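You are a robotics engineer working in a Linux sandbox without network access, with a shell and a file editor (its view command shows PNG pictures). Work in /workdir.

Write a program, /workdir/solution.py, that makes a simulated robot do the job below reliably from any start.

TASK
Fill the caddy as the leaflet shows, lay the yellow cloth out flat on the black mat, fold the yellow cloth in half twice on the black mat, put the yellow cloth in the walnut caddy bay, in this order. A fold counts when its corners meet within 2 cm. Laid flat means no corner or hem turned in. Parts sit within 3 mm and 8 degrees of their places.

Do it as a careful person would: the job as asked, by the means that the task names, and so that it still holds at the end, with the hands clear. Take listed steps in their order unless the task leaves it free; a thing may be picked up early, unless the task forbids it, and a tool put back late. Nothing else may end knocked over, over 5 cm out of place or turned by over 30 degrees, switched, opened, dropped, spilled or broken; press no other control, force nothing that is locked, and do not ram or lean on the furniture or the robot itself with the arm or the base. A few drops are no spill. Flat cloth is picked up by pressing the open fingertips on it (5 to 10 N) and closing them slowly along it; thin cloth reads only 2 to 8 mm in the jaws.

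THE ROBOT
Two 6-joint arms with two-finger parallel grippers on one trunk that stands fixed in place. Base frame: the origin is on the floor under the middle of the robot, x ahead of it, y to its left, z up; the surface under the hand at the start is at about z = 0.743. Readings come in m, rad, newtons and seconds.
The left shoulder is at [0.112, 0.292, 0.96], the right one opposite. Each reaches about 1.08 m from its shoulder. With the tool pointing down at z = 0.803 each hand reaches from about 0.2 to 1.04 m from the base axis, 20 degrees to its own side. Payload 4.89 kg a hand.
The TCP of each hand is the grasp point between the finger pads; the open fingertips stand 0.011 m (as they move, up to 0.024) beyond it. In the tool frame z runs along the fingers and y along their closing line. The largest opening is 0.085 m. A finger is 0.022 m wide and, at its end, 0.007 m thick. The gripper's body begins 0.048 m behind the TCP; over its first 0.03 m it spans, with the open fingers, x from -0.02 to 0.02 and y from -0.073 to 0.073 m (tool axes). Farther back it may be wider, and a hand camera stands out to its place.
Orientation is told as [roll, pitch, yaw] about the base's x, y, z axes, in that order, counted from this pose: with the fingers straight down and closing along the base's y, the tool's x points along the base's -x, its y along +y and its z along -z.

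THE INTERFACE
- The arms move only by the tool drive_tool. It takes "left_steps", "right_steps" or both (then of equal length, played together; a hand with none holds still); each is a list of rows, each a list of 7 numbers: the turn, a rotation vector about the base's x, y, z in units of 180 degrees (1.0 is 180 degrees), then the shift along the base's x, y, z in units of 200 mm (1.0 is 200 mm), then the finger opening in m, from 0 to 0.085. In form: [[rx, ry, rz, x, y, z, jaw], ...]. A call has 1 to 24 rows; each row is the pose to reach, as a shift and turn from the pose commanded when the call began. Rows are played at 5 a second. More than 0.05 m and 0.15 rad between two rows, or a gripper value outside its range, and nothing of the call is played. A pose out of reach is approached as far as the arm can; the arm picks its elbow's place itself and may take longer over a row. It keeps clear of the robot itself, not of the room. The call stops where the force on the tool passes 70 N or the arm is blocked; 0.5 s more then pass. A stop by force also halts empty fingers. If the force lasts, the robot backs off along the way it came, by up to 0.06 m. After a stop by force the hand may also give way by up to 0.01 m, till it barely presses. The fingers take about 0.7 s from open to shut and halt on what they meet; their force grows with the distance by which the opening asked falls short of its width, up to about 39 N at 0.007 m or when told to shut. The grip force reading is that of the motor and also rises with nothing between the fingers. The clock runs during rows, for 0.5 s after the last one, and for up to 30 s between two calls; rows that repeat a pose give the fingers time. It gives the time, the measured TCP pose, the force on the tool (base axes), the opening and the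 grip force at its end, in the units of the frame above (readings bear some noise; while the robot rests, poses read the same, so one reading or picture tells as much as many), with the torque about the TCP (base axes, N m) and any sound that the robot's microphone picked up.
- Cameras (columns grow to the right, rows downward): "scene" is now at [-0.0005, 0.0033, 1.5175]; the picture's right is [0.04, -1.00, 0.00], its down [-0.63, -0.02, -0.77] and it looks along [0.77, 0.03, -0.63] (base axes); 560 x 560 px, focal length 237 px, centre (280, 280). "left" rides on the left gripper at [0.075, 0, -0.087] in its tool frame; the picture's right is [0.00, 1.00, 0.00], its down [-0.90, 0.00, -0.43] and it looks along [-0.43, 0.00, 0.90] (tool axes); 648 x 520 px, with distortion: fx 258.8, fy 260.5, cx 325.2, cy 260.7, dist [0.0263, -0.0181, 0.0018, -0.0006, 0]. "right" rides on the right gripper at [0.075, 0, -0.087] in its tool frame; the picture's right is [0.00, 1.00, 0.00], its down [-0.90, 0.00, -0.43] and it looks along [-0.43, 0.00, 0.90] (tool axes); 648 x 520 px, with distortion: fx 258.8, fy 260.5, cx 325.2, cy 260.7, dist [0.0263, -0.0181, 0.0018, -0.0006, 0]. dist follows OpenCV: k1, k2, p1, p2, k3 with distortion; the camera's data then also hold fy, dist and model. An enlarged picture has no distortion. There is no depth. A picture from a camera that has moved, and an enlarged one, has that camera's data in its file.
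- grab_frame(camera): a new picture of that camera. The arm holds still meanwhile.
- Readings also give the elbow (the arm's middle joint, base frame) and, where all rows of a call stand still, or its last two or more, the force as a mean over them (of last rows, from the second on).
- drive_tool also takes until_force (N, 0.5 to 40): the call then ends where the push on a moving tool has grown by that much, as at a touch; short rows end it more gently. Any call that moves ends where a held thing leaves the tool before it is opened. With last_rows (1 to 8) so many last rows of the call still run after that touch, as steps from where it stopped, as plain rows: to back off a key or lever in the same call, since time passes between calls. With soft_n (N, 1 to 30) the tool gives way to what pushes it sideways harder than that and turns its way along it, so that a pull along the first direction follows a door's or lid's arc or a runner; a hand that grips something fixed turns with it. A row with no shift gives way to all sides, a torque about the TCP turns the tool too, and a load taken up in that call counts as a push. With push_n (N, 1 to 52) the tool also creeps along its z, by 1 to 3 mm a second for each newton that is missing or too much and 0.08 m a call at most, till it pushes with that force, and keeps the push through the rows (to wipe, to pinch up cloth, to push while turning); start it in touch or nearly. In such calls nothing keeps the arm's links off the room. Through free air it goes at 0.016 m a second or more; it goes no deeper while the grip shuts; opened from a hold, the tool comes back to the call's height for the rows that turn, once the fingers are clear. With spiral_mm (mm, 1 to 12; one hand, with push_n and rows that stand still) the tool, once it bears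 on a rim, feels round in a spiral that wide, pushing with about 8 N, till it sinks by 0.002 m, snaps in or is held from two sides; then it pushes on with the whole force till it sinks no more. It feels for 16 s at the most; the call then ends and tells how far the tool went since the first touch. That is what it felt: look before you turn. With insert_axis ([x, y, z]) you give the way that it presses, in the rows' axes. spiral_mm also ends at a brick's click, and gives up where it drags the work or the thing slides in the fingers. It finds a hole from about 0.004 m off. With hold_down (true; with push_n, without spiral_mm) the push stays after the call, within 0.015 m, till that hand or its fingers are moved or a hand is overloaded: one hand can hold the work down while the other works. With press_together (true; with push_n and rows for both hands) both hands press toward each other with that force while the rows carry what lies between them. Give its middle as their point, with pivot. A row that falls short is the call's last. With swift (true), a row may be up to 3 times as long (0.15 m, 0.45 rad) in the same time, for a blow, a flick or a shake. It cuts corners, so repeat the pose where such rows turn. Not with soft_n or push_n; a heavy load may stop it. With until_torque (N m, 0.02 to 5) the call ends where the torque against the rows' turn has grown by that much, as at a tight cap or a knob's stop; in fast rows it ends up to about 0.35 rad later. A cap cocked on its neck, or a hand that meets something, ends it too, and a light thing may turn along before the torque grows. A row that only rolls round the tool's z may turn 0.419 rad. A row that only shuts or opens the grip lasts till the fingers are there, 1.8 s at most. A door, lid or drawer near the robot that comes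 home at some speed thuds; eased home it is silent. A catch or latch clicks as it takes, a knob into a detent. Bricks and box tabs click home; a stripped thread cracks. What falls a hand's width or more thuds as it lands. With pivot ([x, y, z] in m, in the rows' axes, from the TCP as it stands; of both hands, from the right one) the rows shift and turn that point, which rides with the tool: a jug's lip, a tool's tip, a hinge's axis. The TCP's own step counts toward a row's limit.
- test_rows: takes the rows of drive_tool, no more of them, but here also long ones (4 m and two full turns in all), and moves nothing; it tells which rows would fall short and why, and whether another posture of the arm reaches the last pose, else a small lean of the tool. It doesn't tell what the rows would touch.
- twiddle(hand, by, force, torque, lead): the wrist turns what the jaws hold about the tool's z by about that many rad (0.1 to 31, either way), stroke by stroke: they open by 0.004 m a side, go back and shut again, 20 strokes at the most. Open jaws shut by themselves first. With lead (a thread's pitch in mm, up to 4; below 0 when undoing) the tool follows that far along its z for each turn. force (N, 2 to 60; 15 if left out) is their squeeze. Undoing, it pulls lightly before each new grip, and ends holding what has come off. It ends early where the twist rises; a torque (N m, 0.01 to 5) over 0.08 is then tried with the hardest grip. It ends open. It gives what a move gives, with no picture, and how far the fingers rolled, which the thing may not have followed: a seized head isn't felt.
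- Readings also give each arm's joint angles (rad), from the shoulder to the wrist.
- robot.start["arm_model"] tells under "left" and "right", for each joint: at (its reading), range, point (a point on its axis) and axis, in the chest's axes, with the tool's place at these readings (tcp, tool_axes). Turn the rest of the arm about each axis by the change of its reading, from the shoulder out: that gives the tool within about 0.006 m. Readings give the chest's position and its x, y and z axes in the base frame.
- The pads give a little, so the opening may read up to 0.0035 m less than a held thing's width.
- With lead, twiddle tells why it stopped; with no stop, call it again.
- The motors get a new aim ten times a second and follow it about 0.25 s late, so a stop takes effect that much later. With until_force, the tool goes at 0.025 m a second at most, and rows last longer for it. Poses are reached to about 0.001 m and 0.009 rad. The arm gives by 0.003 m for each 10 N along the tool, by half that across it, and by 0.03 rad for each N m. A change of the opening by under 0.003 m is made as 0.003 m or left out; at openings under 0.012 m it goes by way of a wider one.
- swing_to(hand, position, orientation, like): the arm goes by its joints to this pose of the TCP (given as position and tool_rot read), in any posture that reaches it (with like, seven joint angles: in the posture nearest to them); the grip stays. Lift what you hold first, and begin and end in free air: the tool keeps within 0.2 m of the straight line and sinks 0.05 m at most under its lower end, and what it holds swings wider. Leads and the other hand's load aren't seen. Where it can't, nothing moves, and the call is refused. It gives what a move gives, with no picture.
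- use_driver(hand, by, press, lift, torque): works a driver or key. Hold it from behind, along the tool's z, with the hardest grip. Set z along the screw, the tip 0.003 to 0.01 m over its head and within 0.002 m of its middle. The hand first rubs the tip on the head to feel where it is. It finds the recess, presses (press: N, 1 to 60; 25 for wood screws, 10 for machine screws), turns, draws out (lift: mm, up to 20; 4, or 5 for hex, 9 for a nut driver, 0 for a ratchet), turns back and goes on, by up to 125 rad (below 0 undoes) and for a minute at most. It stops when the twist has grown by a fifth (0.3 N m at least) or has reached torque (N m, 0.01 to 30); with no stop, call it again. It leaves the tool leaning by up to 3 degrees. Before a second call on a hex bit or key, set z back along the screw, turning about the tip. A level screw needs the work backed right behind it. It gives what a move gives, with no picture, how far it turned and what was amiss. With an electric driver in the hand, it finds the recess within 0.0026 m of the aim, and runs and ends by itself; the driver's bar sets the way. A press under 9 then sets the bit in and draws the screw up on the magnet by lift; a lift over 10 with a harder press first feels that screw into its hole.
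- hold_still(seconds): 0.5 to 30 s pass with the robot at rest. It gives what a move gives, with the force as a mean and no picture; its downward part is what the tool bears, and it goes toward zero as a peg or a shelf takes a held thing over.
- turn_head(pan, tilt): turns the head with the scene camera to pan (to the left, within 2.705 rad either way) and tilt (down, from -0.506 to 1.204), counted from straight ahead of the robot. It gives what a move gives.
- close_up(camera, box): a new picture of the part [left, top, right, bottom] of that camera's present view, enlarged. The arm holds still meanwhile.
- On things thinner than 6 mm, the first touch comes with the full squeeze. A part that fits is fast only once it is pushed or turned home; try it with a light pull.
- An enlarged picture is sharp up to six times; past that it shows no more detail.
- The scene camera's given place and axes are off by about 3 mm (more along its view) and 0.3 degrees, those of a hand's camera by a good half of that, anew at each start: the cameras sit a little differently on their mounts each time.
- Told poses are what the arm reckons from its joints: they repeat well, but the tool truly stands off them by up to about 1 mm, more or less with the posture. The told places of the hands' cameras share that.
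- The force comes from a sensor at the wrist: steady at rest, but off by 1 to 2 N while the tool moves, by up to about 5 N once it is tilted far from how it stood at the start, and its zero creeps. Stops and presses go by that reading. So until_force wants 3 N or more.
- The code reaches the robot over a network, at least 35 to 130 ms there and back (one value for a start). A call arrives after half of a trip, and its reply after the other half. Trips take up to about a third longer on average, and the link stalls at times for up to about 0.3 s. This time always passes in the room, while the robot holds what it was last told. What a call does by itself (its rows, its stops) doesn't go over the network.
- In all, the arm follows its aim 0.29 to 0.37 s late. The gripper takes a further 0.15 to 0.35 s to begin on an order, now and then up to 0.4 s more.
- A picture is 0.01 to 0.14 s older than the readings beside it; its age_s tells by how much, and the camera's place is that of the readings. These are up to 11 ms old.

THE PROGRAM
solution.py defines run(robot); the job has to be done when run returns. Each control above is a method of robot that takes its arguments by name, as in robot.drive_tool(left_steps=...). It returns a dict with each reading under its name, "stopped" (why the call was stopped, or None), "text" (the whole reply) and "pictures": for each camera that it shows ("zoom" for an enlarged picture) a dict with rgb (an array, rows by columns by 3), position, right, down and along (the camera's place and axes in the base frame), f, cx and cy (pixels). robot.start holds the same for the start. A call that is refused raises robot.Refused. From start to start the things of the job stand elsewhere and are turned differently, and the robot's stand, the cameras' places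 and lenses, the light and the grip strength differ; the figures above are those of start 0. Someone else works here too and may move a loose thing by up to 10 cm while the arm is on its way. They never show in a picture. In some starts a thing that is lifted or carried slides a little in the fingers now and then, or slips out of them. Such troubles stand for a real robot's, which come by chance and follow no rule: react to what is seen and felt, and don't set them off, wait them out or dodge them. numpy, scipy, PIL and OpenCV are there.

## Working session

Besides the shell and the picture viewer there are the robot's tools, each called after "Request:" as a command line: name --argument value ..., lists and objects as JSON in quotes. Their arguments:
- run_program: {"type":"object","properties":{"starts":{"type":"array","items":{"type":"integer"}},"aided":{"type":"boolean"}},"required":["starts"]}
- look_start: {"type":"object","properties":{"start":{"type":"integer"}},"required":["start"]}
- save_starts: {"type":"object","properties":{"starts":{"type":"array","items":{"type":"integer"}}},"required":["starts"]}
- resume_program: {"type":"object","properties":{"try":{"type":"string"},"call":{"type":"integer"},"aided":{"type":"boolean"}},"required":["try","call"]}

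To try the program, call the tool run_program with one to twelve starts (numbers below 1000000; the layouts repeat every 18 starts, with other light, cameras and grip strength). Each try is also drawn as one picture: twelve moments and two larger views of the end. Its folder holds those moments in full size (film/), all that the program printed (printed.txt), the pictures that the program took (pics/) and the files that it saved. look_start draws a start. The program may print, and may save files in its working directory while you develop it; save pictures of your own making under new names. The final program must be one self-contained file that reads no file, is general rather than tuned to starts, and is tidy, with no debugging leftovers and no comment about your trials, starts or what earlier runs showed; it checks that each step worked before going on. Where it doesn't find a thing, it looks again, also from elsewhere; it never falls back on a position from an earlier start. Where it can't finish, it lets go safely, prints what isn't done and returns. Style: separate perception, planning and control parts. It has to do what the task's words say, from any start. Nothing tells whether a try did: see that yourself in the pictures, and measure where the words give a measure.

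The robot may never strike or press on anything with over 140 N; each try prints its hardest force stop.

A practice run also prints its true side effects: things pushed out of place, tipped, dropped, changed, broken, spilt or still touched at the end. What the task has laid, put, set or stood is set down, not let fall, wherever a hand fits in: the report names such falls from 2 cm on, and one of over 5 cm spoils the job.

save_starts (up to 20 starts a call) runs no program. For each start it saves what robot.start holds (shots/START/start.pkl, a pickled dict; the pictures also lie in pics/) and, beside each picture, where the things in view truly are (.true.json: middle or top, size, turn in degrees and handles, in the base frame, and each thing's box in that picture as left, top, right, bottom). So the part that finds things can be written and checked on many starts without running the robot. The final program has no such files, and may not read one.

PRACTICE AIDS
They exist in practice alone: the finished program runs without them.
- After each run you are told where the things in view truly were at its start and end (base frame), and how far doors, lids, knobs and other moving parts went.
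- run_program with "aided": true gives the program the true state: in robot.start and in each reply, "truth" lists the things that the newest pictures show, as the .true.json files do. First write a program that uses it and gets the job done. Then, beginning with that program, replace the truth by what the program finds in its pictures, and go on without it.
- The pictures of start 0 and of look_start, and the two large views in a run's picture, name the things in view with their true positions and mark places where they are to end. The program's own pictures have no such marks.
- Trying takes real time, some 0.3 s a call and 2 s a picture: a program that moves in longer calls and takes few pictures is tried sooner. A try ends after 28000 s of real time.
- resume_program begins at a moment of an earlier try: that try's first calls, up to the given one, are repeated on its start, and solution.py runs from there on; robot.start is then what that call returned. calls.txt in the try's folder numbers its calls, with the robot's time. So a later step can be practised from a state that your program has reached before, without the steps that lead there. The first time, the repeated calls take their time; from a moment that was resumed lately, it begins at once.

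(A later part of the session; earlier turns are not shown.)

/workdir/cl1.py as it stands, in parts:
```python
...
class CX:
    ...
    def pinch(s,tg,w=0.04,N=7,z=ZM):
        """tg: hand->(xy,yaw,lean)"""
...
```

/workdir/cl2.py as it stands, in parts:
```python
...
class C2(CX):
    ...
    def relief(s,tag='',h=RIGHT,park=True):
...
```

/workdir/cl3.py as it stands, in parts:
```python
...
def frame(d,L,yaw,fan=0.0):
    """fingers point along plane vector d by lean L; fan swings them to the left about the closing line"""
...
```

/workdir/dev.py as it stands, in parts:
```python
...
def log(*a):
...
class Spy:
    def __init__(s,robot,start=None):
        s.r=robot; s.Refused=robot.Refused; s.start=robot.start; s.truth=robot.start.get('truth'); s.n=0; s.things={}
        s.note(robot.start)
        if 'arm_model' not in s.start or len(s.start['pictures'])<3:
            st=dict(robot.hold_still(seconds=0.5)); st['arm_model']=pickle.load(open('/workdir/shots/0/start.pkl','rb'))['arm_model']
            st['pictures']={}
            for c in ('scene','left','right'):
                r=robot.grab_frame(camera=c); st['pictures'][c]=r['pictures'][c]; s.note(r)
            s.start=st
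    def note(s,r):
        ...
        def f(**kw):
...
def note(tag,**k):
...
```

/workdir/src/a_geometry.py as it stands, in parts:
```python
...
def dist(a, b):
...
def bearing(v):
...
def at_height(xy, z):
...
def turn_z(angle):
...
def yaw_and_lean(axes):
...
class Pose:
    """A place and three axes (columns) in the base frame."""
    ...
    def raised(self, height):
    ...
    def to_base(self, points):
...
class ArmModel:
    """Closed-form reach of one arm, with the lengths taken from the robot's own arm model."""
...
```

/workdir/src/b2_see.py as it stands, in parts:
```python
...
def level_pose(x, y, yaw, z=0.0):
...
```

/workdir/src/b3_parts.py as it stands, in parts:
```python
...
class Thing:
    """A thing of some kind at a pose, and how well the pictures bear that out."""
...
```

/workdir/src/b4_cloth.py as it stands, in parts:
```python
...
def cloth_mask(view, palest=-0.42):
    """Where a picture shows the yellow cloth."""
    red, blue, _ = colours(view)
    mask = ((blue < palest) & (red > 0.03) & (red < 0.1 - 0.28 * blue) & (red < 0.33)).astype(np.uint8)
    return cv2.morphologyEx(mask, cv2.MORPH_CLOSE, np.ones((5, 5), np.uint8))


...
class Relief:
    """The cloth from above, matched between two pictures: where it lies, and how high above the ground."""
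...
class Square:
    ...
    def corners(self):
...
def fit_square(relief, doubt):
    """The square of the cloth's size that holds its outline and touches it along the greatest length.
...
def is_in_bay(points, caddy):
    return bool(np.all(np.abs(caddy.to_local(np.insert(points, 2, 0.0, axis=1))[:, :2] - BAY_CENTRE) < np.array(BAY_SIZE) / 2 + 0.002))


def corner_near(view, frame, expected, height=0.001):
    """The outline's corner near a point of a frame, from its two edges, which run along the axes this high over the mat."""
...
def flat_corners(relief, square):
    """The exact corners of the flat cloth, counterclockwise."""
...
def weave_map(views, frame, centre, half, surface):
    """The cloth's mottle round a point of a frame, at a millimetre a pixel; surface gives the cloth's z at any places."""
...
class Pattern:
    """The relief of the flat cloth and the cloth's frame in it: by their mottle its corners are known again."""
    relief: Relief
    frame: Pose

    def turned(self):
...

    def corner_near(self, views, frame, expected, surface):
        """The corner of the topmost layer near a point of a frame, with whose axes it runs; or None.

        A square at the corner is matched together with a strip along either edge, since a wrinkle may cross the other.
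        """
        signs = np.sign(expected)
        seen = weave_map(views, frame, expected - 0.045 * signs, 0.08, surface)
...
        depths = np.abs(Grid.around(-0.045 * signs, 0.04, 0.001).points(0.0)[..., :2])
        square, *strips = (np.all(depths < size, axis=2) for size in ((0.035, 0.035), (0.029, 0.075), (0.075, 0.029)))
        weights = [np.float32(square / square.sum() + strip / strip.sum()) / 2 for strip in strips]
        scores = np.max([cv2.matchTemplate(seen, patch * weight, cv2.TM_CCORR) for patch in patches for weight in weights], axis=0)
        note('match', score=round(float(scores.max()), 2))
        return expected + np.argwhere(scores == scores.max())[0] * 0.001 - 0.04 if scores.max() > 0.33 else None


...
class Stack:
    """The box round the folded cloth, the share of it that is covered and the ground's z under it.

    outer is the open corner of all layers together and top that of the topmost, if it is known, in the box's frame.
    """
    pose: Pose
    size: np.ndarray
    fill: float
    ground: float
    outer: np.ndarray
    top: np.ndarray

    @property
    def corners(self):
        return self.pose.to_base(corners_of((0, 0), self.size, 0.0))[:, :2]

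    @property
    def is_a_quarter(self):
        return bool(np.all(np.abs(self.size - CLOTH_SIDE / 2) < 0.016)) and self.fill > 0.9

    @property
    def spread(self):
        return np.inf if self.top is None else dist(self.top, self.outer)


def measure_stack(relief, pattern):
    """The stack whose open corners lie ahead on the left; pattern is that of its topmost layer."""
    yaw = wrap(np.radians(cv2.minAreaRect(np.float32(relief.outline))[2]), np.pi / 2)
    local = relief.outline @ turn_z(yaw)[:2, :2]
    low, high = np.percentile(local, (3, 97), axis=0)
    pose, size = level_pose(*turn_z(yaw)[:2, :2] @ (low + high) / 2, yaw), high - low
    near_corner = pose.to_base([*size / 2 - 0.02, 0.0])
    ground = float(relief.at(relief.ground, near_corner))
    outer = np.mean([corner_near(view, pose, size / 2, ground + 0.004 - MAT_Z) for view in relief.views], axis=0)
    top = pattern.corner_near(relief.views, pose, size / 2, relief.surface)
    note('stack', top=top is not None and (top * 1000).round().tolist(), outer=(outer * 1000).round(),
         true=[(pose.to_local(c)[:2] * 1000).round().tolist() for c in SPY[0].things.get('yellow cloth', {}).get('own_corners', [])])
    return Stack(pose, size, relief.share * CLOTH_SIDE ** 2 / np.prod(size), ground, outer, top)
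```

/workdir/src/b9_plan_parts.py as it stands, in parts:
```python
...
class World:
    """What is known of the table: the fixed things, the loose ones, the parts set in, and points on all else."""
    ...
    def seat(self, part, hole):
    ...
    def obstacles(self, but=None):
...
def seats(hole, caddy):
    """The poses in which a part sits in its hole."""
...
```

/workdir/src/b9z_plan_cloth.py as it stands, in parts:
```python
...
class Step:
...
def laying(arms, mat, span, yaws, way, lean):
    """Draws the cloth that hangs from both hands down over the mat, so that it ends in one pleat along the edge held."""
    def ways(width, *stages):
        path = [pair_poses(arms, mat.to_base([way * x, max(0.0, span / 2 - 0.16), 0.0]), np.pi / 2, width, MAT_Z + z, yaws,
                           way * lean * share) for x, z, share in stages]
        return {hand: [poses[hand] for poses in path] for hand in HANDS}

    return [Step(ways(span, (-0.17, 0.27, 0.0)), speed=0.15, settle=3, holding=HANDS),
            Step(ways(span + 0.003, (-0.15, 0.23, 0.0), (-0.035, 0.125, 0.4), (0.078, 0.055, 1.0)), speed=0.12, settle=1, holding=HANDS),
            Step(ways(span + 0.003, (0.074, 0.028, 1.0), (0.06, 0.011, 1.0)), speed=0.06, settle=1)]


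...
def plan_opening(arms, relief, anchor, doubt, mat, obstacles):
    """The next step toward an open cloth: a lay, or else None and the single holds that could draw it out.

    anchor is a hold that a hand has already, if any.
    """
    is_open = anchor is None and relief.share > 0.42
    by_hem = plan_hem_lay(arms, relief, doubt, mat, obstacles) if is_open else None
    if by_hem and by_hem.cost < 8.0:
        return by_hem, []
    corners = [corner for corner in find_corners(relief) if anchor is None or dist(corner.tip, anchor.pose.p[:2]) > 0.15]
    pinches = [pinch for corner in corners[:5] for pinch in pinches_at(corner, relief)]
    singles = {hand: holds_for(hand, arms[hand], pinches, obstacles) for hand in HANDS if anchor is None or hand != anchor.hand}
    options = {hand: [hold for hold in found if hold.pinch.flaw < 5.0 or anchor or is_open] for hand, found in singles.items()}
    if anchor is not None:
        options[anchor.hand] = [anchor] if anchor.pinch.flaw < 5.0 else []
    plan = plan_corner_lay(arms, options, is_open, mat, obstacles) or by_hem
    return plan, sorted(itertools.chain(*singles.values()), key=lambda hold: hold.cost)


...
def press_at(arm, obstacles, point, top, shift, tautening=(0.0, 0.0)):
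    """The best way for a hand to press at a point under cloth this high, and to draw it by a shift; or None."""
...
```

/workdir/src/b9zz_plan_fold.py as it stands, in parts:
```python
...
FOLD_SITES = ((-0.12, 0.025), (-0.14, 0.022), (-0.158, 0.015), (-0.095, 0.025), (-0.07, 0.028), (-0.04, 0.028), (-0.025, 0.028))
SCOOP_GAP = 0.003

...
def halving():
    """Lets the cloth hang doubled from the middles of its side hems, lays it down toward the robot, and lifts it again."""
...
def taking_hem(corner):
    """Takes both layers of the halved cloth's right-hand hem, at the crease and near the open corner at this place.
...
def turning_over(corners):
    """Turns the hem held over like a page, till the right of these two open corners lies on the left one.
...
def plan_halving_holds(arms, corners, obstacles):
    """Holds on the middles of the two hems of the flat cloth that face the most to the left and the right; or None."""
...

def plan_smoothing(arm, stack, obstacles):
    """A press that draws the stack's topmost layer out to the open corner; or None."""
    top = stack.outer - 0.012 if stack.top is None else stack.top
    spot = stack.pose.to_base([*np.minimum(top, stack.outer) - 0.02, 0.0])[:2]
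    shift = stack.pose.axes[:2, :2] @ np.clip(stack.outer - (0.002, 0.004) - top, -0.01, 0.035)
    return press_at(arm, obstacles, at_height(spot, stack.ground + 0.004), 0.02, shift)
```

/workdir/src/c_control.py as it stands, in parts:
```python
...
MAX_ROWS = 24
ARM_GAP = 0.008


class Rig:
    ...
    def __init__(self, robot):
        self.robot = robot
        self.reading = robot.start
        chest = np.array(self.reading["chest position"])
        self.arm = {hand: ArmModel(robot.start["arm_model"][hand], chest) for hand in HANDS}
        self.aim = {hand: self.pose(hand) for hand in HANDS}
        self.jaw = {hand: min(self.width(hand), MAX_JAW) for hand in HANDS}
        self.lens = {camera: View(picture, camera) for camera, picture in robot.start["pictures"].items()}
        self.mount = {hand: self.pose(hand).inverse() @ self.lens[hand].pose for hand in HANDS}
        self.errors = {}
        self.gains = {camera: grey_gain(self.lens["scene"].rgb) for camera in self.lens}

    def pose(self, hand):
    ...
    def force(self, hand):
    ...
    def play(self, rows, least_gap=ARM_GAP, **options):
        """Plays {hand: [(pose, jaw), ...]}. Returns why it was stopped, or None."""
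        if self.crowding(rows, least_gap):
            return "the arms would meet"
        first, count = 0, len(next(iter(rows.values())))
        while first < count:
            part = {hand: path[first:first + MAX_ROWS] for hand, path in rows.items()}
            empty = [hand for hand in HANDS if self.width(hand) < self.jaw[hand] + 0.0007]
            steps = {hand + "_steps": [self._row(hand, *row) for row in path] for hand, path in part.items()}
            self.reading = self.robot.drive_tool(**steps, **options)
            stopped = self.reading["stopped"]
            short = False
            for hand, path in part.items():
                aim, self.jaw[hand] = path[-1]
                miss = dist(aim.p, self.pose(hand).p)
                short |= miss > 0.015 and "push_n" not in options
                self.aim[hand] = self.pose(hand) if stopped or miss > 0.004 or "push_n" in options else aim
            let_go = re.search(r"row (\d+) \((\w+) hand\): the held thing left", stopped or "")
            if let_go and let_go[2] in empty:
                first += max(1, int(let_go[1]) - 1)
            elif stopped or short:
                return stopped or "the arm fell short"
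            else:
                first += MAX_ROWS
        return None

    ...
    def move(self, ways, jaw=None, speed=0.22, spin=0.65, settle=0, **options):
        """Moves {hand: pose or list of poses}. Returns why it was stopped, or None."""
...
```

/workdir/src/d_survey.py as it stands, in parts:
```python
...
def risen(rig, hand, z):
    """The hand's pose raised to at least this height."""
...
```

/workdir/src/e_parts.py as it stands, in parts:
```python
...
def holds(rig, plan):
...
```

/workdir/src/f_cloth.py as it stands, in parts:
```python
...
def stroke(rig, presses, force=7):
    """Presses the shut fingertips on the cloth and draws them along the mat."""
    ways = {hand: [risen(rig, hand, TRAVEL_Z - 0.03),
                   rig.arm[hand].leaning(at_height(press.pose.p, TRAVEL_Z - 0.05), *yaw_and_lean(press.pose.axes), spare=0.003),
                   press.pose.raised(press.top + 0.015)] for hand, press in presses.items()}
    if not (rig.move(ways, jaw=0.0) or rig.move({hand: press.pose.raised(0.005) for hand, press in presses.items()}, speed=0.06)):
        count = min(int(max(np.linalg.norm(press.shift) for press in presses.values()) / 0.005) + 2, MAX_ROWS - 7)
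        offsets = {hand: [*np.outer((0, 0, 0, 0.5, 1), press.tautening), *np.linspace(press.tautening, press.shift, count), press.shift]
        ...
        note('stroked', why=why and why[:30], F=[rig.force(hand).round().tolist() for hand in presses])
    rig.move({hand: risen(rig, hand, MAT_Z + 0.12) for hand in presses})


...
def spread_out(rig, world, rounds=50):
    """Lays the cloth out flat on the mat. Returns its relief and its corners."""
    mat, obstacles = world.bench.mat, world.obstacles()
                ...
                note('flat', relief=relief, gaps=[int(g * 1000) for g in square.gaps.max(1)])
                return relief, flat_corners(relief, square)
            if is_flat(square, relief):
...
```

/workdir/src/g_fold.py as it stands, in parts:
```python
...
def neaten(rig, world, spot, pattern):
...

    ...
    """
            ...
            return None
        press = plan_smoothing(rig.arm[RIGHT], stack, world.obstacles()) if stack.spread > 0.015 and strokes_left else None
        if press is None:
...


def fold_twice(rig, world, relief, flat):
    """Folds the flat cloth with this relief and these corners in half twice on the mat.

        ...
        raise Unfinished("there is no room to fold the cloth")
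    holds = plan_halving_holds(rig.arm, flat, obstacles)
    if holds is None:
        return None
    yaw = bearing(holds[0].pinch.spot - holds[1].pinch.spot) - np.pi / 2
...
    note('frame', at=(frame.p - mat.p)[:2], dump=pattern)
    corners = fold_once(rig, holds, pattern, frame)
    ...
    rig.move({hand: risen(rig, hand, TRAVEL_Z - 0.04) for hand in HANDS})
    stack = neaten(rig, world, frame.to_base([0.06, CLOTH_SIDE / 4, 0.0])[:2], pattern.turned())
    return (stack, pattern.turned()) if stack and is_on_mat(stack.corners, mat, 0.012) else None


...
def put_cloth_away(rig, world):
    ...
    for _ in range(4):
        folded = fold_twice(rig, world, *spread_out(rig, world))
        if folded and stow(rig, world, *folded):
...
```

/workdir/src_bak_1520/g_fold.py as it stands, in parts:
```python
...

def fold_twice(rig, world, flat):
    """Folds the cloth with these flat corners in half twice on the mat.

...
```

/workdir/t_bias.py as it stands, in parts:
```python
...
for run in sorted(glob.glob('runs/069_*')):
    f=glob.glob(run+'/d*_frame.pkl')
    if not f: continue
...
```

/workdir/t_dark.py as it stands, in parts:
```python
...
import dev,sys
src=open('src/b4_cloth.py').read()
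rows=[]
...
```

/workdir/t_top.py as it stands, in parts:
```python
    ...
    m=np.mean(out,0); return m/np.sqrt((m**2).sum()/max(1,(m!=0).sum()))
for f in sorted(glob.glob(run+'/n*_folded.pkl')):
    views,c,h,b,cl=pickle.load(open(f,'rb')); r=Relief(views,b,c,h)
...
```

```bash
cd /workdir; cat > t_z.py <<'E'
from dev import *
import re,sys
st=halving()[:2]+taking_hem(HALVED[1])+turning_over(HALVED)
print('plan L',[round(s.ways[LEFT][-1].p[2]*1000-743,1) for s in st if LEFT in s.ways][1:8])
print('plan R',[round(s.ways[RIGHT][-1].p[2]*1000-743,1) for s in st if RIGHT in s.ways][1:10])
for run in sorted(glob.glob('runs/%s_*'%sys.argv[1])):
    L=open(run+'/log.txt').read().split('>> halved')
    if len(L)<2: continue
    lines=[[l for l in L[0].split('\n') if 'drive_tool' in l][-1]]+[l for l in L[1].split('\n') if 'drive_tool' in l][:15]
    for h in ('left','right'):
        out=[]
        for l in lines:
            m=re.search(h+r' n=(\d+) \[([^]]*)\] \[[^]]*\] w=[\d.]+ g=[\d.-]+ F=\[([^]]*)\]',l)
            if m: out.append('%.1f(%d)'%(eval(m[2])[2]*1000-743,round(eval(m[3])[2])))
        print(run[-7:],h[0],' '.join(out[:10]))
E
python3 t_z.py 069
```

```text
plan L [np.float64(32.5), np.float64(40.5), np.float64(36.6), np.float64(35.6), np.float64(35.0), np.float64(28.5), np.float64(66.5)]
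plan R [np.float64(32.5), np.float64(44.5), np.float64(75.9), np.float64(94.4), np.float64(64.4), np.float64(37.4), np.float64(37.4), np.float64(30.1), np.float64(135.6)]
_start1 l 33.4(-1) 33.3(-1) 40.4(-1) 37.4(0) 36.1(0) 35.0(-1) 28.7(-1) 66.7(-1) 37.1(-1) 108.4(-2)
_start1 r 30.4(1) 42.0(1) 42.0(1) 72.8(0) 92.7(2) 62.1(2) 34.8(2) 34.8(1) 27.2(2) 133.0(1)
start11 l 29.2(0) 29.3(0) 37.5(0) 33.2(0) 33.0(0) 31.5(0) 25.6(1) 63.3(-1) 33.1(0) 105.0(0)
start11 r 33.5(1) 44.9(1) 44.8(0) 76.1(1) 95.1(0) 65.1(0) 37.9(0) 37.7(0) 30.8(0) 135.6(0)
start17 l 29.9(-1) 29.9(0) 38.3(-1) 33.9(0) 33.1(0) 32.5(-1) 25.9(-1) 64.5(-1) 34.3(0) 106.1(0)
start17 r 30.5(3) 41.9(3) 41.9(3) 73.3(3) 91.7(2) 62.3(2) 35.5(2) 34.8(2) 28.1(2) 134.1(1)
_start7 l 33.3(0) 33.2(0) 41.1(0) 37.1(1) 36.4(0) 36.0(0) 28.9(0) 67.3(0) 37.1(0) 108.9(0)
_start7 r 33.3(-1) 44.4(-2) 44.3(-2) 76.2(-2) 94.9(-2) 64.9(-2) 38.2(-3) 37.9(-2) 30.1(-2) 135.0(0)
_start9 l 33.1(-1) 33.1(-1) 41.2(-1) 37.2(-1) 36.2(-1) 35.4(0) 29.0(0) 67.0(0) 37.4(0) 108.4(-1)
_start9 r 33.1(0) 44.8(0) 44.8(0) 75.9(0) 95.0(0) 64.9(0) 37.7(-1) 37.6(0) 30.5(0) 134.4(0)
```

```bash
cd /workdir; python3 - <<'E'
def sub(s,a,b):
    assert a in s, a[:50]
    return s.replace(a,b)
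p='src/c_control.py'; s=open(p).read()
s=sub(s,"ARM_GAP = 0.008\n","ARM_GAP = 0.008\nGIVE = 0.0003  # how far the arm gives along the tool, in m for each N\n")
s=sub(s,'''                self.aim[hand] = self.pose(hand) if stopped or miss > 0.004 or "push_n" in options else aim
''','''                self.aim[hand] = self.pose(hand) if stopped or miss > 0.004 else aim
                if "push_n" in options and not stopped:
                    self.aim[hand] = self.pose(hand).raised(-GIVE * self.force(hand)[2])
''')
open(p,'w').write(s)
p='src/b9zz_plan_fold.py'; s=open(p).read()
s=sub(s,"SCOOP_GAP = 0.003","SCOOP_GAP = 0.002")
a=s.index("def plan_smoothing(")
s=s[:a]+'''def plan_smoothing(arm, stack, goal, obstacles):
    """A press that draws the corner of the stack's topmost layer to a goal; or None."""
    top = stack.outer - 0.012 if stack.top is None else stack.top
    spot = stack.pose.to_base([*np.minimum(top, stack.outer) - 0.02, stack.ground + 0.004])
    return press_at(arm, obstacles, spot, 0.02, goal[:2] - stack.pose.to_base([*top, 0.0])[:2])


def smoothing_goal(stack, caddy):
    """Where to draw the topmost layer's corner: on the mat to the others; in the bay to its walls, which stop the others."""
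    if is_in_bay(stack.corners, caddy):
        return caddy.to_base([*np.add(BAY_CENTRE, np.array(BAY_SIZE) / 2) - (0.004, 0.007), 0.0])
    return stack.pose.to_base([*stack.outer - (0.002, 0.004), 0.0])
'''
open(p,'w').write(s)
p='src/b9z_plan_cloth.py'; s=open(p).read()
s=sub(s,"(0.06, 0.011, 1.0)","(0.06, 0.01, 1.0)")
s=sub(s,"if hold.pinch.flaw < 5.0 or anchor or is_open] for hand","if hold.pinch.flaw < (10.0 if is_open else 6.5 if anchor else 5.0)]\n               for hand")
open(p,'w').write(s)
p='src/b4_cloth.py'; s=open(p).read()
s=sub(s,"np.array(BAY_SIZE) / 2 + 0.002))","np.array(BAY_SIZE) / 2 + 0.012))")
s=sub(s,'''    """The relief of the flat cloth and the cloth's frame in it: by their mottle its corners are known again."""
    relief: Relief
    frame: Pose

    def turned(self):
        return Pattern(self.relief, self.frame @ level_pose(0.0, 0.0, np.pi))
''','''    """The relief of the flat cloth, its corners and the way it faces: by their mottle the corners are known again."""
    relief: Relief
    corners: np.ndarray
    yaw: float = 0.0

    def turned(self, angle):
        return replace(self, yaw=self.yaw + angle)
''')
s=sub(s,'''        patches = [weave_map(self.relief.views, self.frame @ level_pose(*signs * CLOTH_SIDE / 2, skew), -0.045 * signs, 0.04,
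                             self.relief.surface) for skew in np.linspace(-0.25, 0.25, 17)]
''','''        corner = self.corners[np.argmax(self.corners @ turn_z(self.yaw)[:2, :2] @ signs)]
        patches = [weave_map(self.relief.views, level_pose(*corner, self.yaw + skew), -0.045 * signs, 0.04, self.relief.surface)
                   for skew in np.linspace(-0.25, 0.25, 17)]
''')
s=sub(s,'''    outer is the open corner of all layers together and top that of the topmost, if it is known, in the box's frame.
''','''    In the box's frame: outer is the open corner of all layers together, tips are the points of the outline that stick
    out the most on either side of it, and top is the corner of the topmost layer, if it is known.
''')
s=sub(s,"    outer: np.ndarray\n    top:","    outer: np.ndarray\n    tips: np.ndarray\n    top:")
s=sub(s,"else dist(self.top, self.outer)","else spatial.distance.pdist([self.top, self.outer, *self.tips]).max()")
s=sub(s,'''    top = pattern.corner_near(relief.views, pose''','''    outline = local - (low + high) / 2
    tips = outline[np.argmax(outline @ [[1.0, 0.5], [0.5, 1.0]], axis=0)]
    top = pattern.corner_near(relief.views, pose''')
s=sub(s,"outer=(outer * 1000).round(),\n         true=[(pose","outer=(outer * 1000).round(), tips=(tips * 1000).round().tolist(),\n         true=[(pose")
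s=sub(s,"ground, outer, top)","ground, outer, tips, top)")
open(p,'w').write(s)
p='src/f_cloth.py'; s=open(p).read()
s=sub(s,"return relief, flat_corners(relief, square)","return Pattern(relief, flat_corners(relief, square))")
s=sub(s,"Returns its relief and its corners.","Returns its pattern.")
a=s.index("        count = min(int(max(np.linalg.norm(press.shift)"); b=s.index("    rig.move({hand: risen(rig, hand, MAT_Z + 0.12) for hand in presses})")
s=s[:a]+'''        count = int(max(np.linalg.norm(press.shift) for press in presses.values()) / 0.02) + 2
        paths = [np.linspace(press.tautening, press.shift, count) for press in presses.values()]
        starts, trace = {hand: rig.aim[hand].p for hand in presses}, []
        for goals in zip(*paths):
            if any(abs(rig.force(hand)[2] - force) > 0.45 * force for hand in presses):
                rig.play({hand: [(rig.aim[hand], 0.0)] * 4 for hand in presses}, push_n=force)
                trace.append('P')
            why = rig.move({hand: Pose(at_height(starts[hand] + goal, rig.aim[hand].p[2]), rig.aim[hand].axes)
                            for hand, goal in zip(presses, goals)}, speed=0.025, until_force=20)
            trace.append(('S' if why else '') + '/'.join('%d,%d' % (np.hypot(*rig.force(h)[:2]), rig.force(h)[2]) for h in presses))
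        note('stroked', F=' '.join(trace))
'''+s[b:]
open(p,'w').write(s)
p='src/g_fold.py'; s=open(p).read()
s=sub(s,"def fold_twice(rig, world, relief, flat):\n    \"\"\"Folds the flat cloth with this relief and these corners in half twice on the mat.","def fold_twice(rig, world, flat):\n    \"\"\"Folds the flat cloth with this pattern in half twice on the mat.")
s=sub(s,"plan_halving_holds(rig.arm, flat, obstacles)","plan_halving_holds(rig.arm, flat.corners, obstacles)")
s=sub(s,'''    yaw = bearing(holds[0].pinch.spot - holds[1].pinch.spot) - np.pi / 2
    pattern = Pattern(relief, level_pose(*flat.mean(0), yaw))
''','''    pattern = flat.turned(bearing(holds[0].pinch.spot - holds[1].pinch.spot) - np.pi / 2)
''')
s=s.replace("pattern.turned()","pattern.turned(np.pi)")
s=sub(s,"*spread_out(rig, world))","spread_out(rig, world))")
a=s.index("        press = plan_smoothing("); b=s.index("def fold_twice(")
s=s[:a]+'''        worthwhile = stack.spread > 0.016 and strokes_left > (2 if stack.top is None else 0)
        press = worthwhile and plan_smoothing(rig.arm[RIGHT], stack, smoothing_goal(stack, world.bench.caddy), world.obstacles())
        if not press:
            return stack if stack.spread < 0.02 else None
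        stroke(rig, {RIGHT: press}, force=5)


'''+s[b:]
open(p,'w').write(s)
E
cat > t_top2.py <<'E'
from dev import *
import dev,sys
class S: truth=None; things={}; n=0
SPY[0]=S; dev.note=lambda tag,**k: tag=='stack' and print(str(k).replace('.0','').replace('array',''),end=' ')
st=pickle.load(open('shots/0/start.pkl','rb')); arms={h:ArmModel(st['arm_model'][h],np.array(st['chest position'])) for h in HANDS}
for run in sys.argv[1:]:
  pat=pickle.load(open(glob.glob(run+'/d*_frame.pkl')[-1],'rb'))
  if hasattr(pat,'frame'): pat=Pattern(pat.relief,flat_corners(pat.relief,fit_square(pat.relief,np.zeros(2))),bearing(pat.frame.axes[:,0]))
  for f in sorted(glob.glob(run+'/n*_folded.pkl'))[:2]:
    views,c,h,b,cl=pickle.load(open(f,'rb')); r=Relief(views,b,c,h); S.things={'yellow cloth':cl}
    k=measure_stack(r,pat.turned(np.pi)); w=World(b)
    for hole in HOLES: w.seat(Thing(hole.kind,seats(hole,b.caddy)[0]),hole)
    p=plan_smoothing(arms[RIGHT],k,smoothing_goal(k,b.caddy),w.obstacles()); print(round(k.spread*1000),p and ((p.shift[:2]*1000).round(),round(yaw_and_lean(p.pose.axes)[0],1)))
E
python3 t_top2.py runs/069_start{1,7,9,17}; cat src/e_parts.py
```

```text
{'top': [73, 69], 'outer': ([76., 73.]), 'tips': [[71, 67], [69, 70]], 'true': [[68, 73], [74, 72], [68, 68], [62, 70]]} 7 (array([ 1., -0.]), 1.2)
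{'top': [72, 59], 'outer': ([78., 73.]), 'tips': [[77, 70], [76, 72]], 'true': [[74, 73], [78, 72], [68, 60], [57, 70]]} 15 (array([42., 19.]), 2.0)
{'top': [78, 68], 'outer': ([77., 74.]), 'tips': [[75, 66], [68, 75]], 'true': [[69, 75], [75, 68], [70, 72], [68, 73]]} 12 (array([-2.,  3.]), 0.7)
{'top': [77, 59], 'outer': ([76., 72.]), 'tips': [[74, 71], [71, 73]], 'true': [[73, 73], [75, 60], [70, 72], [72, 71]]} 16 (array([24., 33.]), -0.6)
{'top': [73, 69], 'outer': ([75., 75.]), 'tips': [[72, 69], [66, 77]], 'true': [[73, 63], [73, 69], [72, 64], [68, 76]]} 11 (array([-1.,  2.]), 0.3)
{'top': [83, 56], 'outer': ([82., 73.]), 'tips': [[82, 50], [64, 75]], 'true': [[65, 65], [63, 72], [83, 50], [67, 70]]} 30 (array([-4., 52.]), 0.1)
{'top': [73, 64], 'outer': ([76., 75.]), 'tips': [[75, 70], [73, 72]], 'true': [[61, 74], [73, 65], [73, 72], [69, 61]]} 12 (array([0., 8.]), -0.1)
{'top': [74, 57], 'outer': ([77., 73.]), 'tips': [[74, 69], [71, 71]], 'true': [[66, 71], [74, 67], [72, 72], [70, 56]]} 16 (array([17., 45.]), -0.4)


# =============================================================================
# The job, second stage: filling the caddy
# =============================================================================

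OVERLOOK_Z = 1.07
HOVER = 0.022


def overlook(rig, hand, spot, yaw):
    """Brings a hand up and over, till its camera looks down on this spot."""
    pose = rig.arm[hand].leaning(at_height(np.asarray(spot[:2]) + 0.04 * heading(yaw), OVERLOOK_Z), yaw)
    rig.move({hand: [risen(rig, hand, OVERLOOK_Z - 0.02), pose]}, jaw=MAX_JAW, speed=0.24, spin=0.72, settle=2)


def survey(rig, world, wanted, hands, offset=0.0):
    """Finds these kinds of parts, the pen holder and whatever else stands on these hands' sides of the table."""
    mat = world.bench.mat
    areas = {hand: mat.to_base(corners_of((0.1, 0.27 * OUTWARD[hand]), (0.7, 0.7), TABLE_Z)) for hand in hands}
    step_aside(rig, *HANDS)
    views = [rig.zoom("scene", area) for area in areas.values()]
    for hand, area in areas.items():
        for x, y, yaw in ((-0.08, 0.44, -1.57), (0.2, 0.44, -1.57), (0.2, 0.28, 1.57), (-0.08, 0.28, 1.57), (0.0, 0.05, 1.57)):
            overlook(rig, hand, mat.to_base([x + offset, (y - offset) * OUTWARD[hand], 0.0]), yaw * OUTWARD[hand])
            views.append(rig.zoom(hand, area))
        step_aside(rig, hand)
    evidences = [Evidence(view, world.bench) for view in views]
    for thing, evidence in itertools.product(world.seated, evidences):
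        evidence.explain(thing)
    corners = np.vstack(list(areas.values()))
    grid = Grid(corners.min(0), corners.max(0), 0.004)
    world.loose = find_things(evidences, world.bench, grid, wanted + [HOLDER])
    world.leftover = leftover_points(evidences, world.bench, grid)
    note('survey', views=views, found=world.loose, bench=world.bench, leftover=world.leftover, seated=world.seated)


def find_parts(rig, world, wanted, first_hands):
    """Surveys the table till all these kinds are found, from other places each time."""
    for hands, offset in ((first_hands, 0.0), (HANDS, 0.05), (HANDS, -0.05)):
        survey(rig, world, wanted, hands, offset)
        if sum(thing.kind is not HOLDER for thing in world.loose) == len(wanted):
            return


def travel(rig, world, hand, body, goal, but=None, **options):
    """Goes clear of everything to above a pose. Returns why it was stopped, or None."""
    way = route(rig.arm[hand], body, rig.aim[hand], goal, world.obstacles(but), world.bench)
    return rig.move({hand: way}, settle=1, **options) if way else "no clear way"


def look_closely(rig, world, hand, part):
    """The part as the hand's camera sees it now; None where it isn't near its place."""
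    view = rig.zoom(hand, part.points(), margin=30)
    for other in world.loose + world.seated:
        if other is not part and other.kind is not HOLDER and dist(other.middle, view.pose.p) < dist(part.middle, view.pose.p):
            view = view.hiding(silhouette(view, other.pose, pieces_of(other.kind), grow=3))
    evidence = Evidence(view, world.bench)
    seen = max((snap(guess, [evidence.view], level_moves(part), reaches=(0.004, 0.002, 0.001, 0.001))
                for guess in (part, refine(part, [evidence], level_moves(part), first=0.003, last=0.001))), key=lambda t: t.share)
    note('close', views=[view], found=[seen], bench=world.bench)
    return seen if seen.share > 0.33 and dist(seen.middle, part.middle) < 0.007 else None


def holds(rig, plan):
    return -0.005 < rig.width(plan.hand) - plan.grasp.width < 0.003


def pick_up(rig, world, plan):
    """Grips the part of a plan. Returns its pose in the tool frame, or None where it isn't held."""
    hand, part, body = plan.hand, plan.part, hand_body(plan.jaw)
    hover = plan.grasp.on(part.pose)
    hover = hover.raised(part.points()[:, 2].max() + 0.025 - body.lowest(hover))
    if travel(rig, world, hand, body, hover, jaw=plan.jaw) or rig.move({hand: hover}, speed=0.12, settle=2):
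        return None
    seen = look_closely(rig, world, hand, part)
    if seen is None:
        return None
    part.pose = seen.pose
    pick = plan.grasp.on(part.pose)
    rig.move({hand: pick.at_z(hover.p[2] - 0.015)}, settle=1)
    if not rig.move({hand: pick}, until_force=5, settle=1):
        rig.trim(hand, pick)
        rig.play({hand: [(pick, jaw) for jaw in (plan.grasp.width + 0.002, plan.grasp.width - 0.004, 0.0, 0.0)]})
        if holds(rig, plan):
            held = rig.pose(hand).inverse() @ part.pose @ level_pose(0, 0, plan.grasp.skew)
            return held.shifted(np.array([0.0, -held.to_base(part.kind.hold * UP)[1], 0.0]))
    let_go(rig, plan, plan.jaw)
    return None


def let_go(rig, plan, jaw):
    """Opens the hand and lifts it clear of the part."""
    hand = plan.hand
    rig.set_jaws([hand], jaw, rows=3)
    rise = plan.part.points()[:, 2].max() + 0.02 - hand_body(jaw).lowest(rig.aim[hand])
    rig.move({hand: rig.aim[hand].raised(max(rise, 0.02))}, speed=0.12)


def set_down(rig, hand, place):
    """Lowers what the hand holds till it rests. Returns how far above the place the hand stopped."""
    if not rig.move({hand: place.raised(0.005)}, until_force=4):
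        rig.move({hand: place.raised(-0.015)}, speed=0.007, until_force=3.5)
    return rig.pose(hand).p[2] - place.p[2]


def insert(rig, hand, seat):
    """Feels what the hand holds into its hole. Returns how far above its seat the hand stopped."""
    def left():
        return rig.pose(hand).p[2] - seat.p[2]

    above = seat.raised(HOLE_DEPTH + 0.004)
    if not rig.move({hand: above}, until_force=4, settle=1):
        rig.trim(hand, above)
        rig.move({hand: seat.raised(-0.005)}, speed=0.008, until_force=4)
    note('touch', rest=(rig.pose(hand).p - seat.p) * 1000)
    if left() > 0.0015:
        rig.play({hand: [(rig.aim[hand], 0.0)] * 10}, push_n=9)
        note('push', rest=(rig.pose(hand).p - seat.p) * 1000)
    if left() > HOLE_DEPTH - 0.004:
        rig.play({hand: [(rig.aim[hand], 0.0)] * 8}, push_n=9, spiral_mm=4, insert_axis=[0, 0, -1])
        note('spiral', rest=(rig.pose(hand).p - seat.p) * 1000, stopped=rig.reading['stopped'])
    return left()


def aim_at_hole(rig, world, plan, view, seen):
    """Finds the caddy afresh in a picture taken over the hole, and moves the plan's goal with it."""
    for thing in world.seated + [seen]:
        view = view.hiding(silhouette(view, thing.pose, pieces_of(thing.kind), grow=8))
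    caddy = refind_caddy(view, world.bench.caddy, [plan.hole] * 2 + world.empty_holes)
    note('caddy', shift=caddy and (caddy.p - world.bench.caddy.p) * 1000)
    if caddy:
        plan.goal = caddy @ world.bench.caddy.inverse() @ plan.goal
        world.move_caddy(caddy)
    return caddy is not None


def bring(rig, world, plan, held):
    """Carries the part to over its goal and checks how it sits in the hand; one that has slid goes onto the mat.

    Returns its pose in the tool frame, or None where it was lost on the way.
    """
    hand, part = plan.hand, plan.part
    for _ in range(4):
        hover = (plan.goal @ held.inverse()).raised(HOVER + (HOLE_DEPTH if plan.hole else 0.0))
        stopped = travel(rig, world, hand, loaded_hand_body(plan.grasp.width, part.kind, held), hover, but=part, speed=0.18)
        if not stopped and rig.aim[hand].p[2] > hover.p[2] + 0.004:
            stopped = rig.move({hand: hover}, until_force=5, settle=1)
        note('carried', rig=rig, hand=hand, held=held, part=part, stopped=stopped)
        if not holds(rig, plan):
            return None
        tool = rig.pose(hand)
        gripped = Thing(part.kind, tool @ held)
        view = rig.zoom(hand, np.vstack([gripped.points(), gripped.pose.p - 0.03 * UP]), margin=45)
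        seen = find_in_hand(part.kind, view, tool, held)
        note('inhand', share=seen.share, d=(seen.middle - gripped.middle) @ tool.axes * 1000, tilt=np.degrees(dist(seen.pose.axes[:, 2], gripped.pose.axes[:, 2])), slid=has_slid(gripped.pose, seen, view.pose.p))
        if has_slid(gripped.pose, seen, view.pose.p):
            held = tool.inverse() @ seen.pose
        elif not stopped and (plan.hole is None or aim_at_hole(rig, world, plan, view, seen)):
            return held.shifted(np.array([0.0, tool.to_local(seen.pose.p)[1] - held.p[1], 0.0]) * (plan.hole is not None))
        restage(world, plan, tool @ held, upright=not stopped)
    return held


def restage(world, plan, pose, upright):
    """Makes a free place on the mat the goal of a part that is now at this pose."""
    axes = turn_between(pose.axes[:, 2], UP) @ pose.axes if upright else pose.axes
    lowest = (skin_of(plan.part.kind, 0.004).points @ axes.T)[:, 2].min()
    plan.goal, plan.hole = Pose(staging_spot(world, plan.part) - lowest * UP, axes), None


def carry_out(rig, world, plan):
    """Takes a part and sets it down. Returns whether it is known where all the parts now are."""
    hand, part = plan.hand, plan.part
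    step_aside(rig, *(other for other in HANDS if other != hand))
    held = pick_up(rig, world, plan)
    if held is None:
        return False
    rig.move({hand: rig.aim[hand].raised(0.024)}, speed=0.04 if part.pose.p[2] > MAT_Z + 0.002 else 0.1)
    held = bring(rig, world, plan, held)
    if held is not None and plan.hole and insert(rig, hand, plan.goal @ held.inverse()) > HOLE_DEPTH - 0.004:
        rig.move({hand: rig.aim[hand].raised(HOVER)}, speed=0.05)
        restage(world, plan, rig.pose(hand) @ held, upright=True)
        held = bring(rig, world, plan, held)
    if held is None:
        rig.move({hand: risen(rig, hand, TRAVEL_Z)}, jaw=plan.release_jaw)
        return False
    if plan.hole is None:
        set_down(rig, hand, plan.goal @ held.inverse())
    part.pose = Pose(at_height((rig.pose(hand) @ held).p, plan.goal.p[2]), plan.goal.axes)
    let_go(rig, plan, plan.release_jaw)
    note('put', rig=rig, hand=hand, part=part, goal=plan.goal)
    if plan.hole:
        world.seat(part, plan.hole)
    return True


def fill_hole(rig, world, hole):
    for _ in range(12):
        plans = [plan_next_move(rig.arm, part, hole, world) for part in world.loose if part.kind is hole.kind]
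        plan = min(filter(None, plans), key=lambda plan: (plan.hole is None, plan.cost), default=None)
        note('plan', name=hole.kind.name, plan=plan and (plan.hand, plan.hole is not None, round(plan.cost, 2), plan.jaw))
        if plan is None or not carry_out(rig, world, plan):
            find_parts(rig, world, [empty.kind for empty in world.empty_holes], HANDS)
            if plan is None and not any(part.kind is hole.kind for part in world.loose):
                raise Unfinished(f"the {hole.kind.name} was not found")
        if hole not in world.empty_holes:
            return
    raise Unfinished(f"the {hole.kind.name} could not be set into its hole")


def fill_caddy(rig, world):
    find_parts(rig, world, [hole.kind for hole in HOLES], [LEFT])
    for hole in HOLES:
        fill_hole(rig, world, hole)
```

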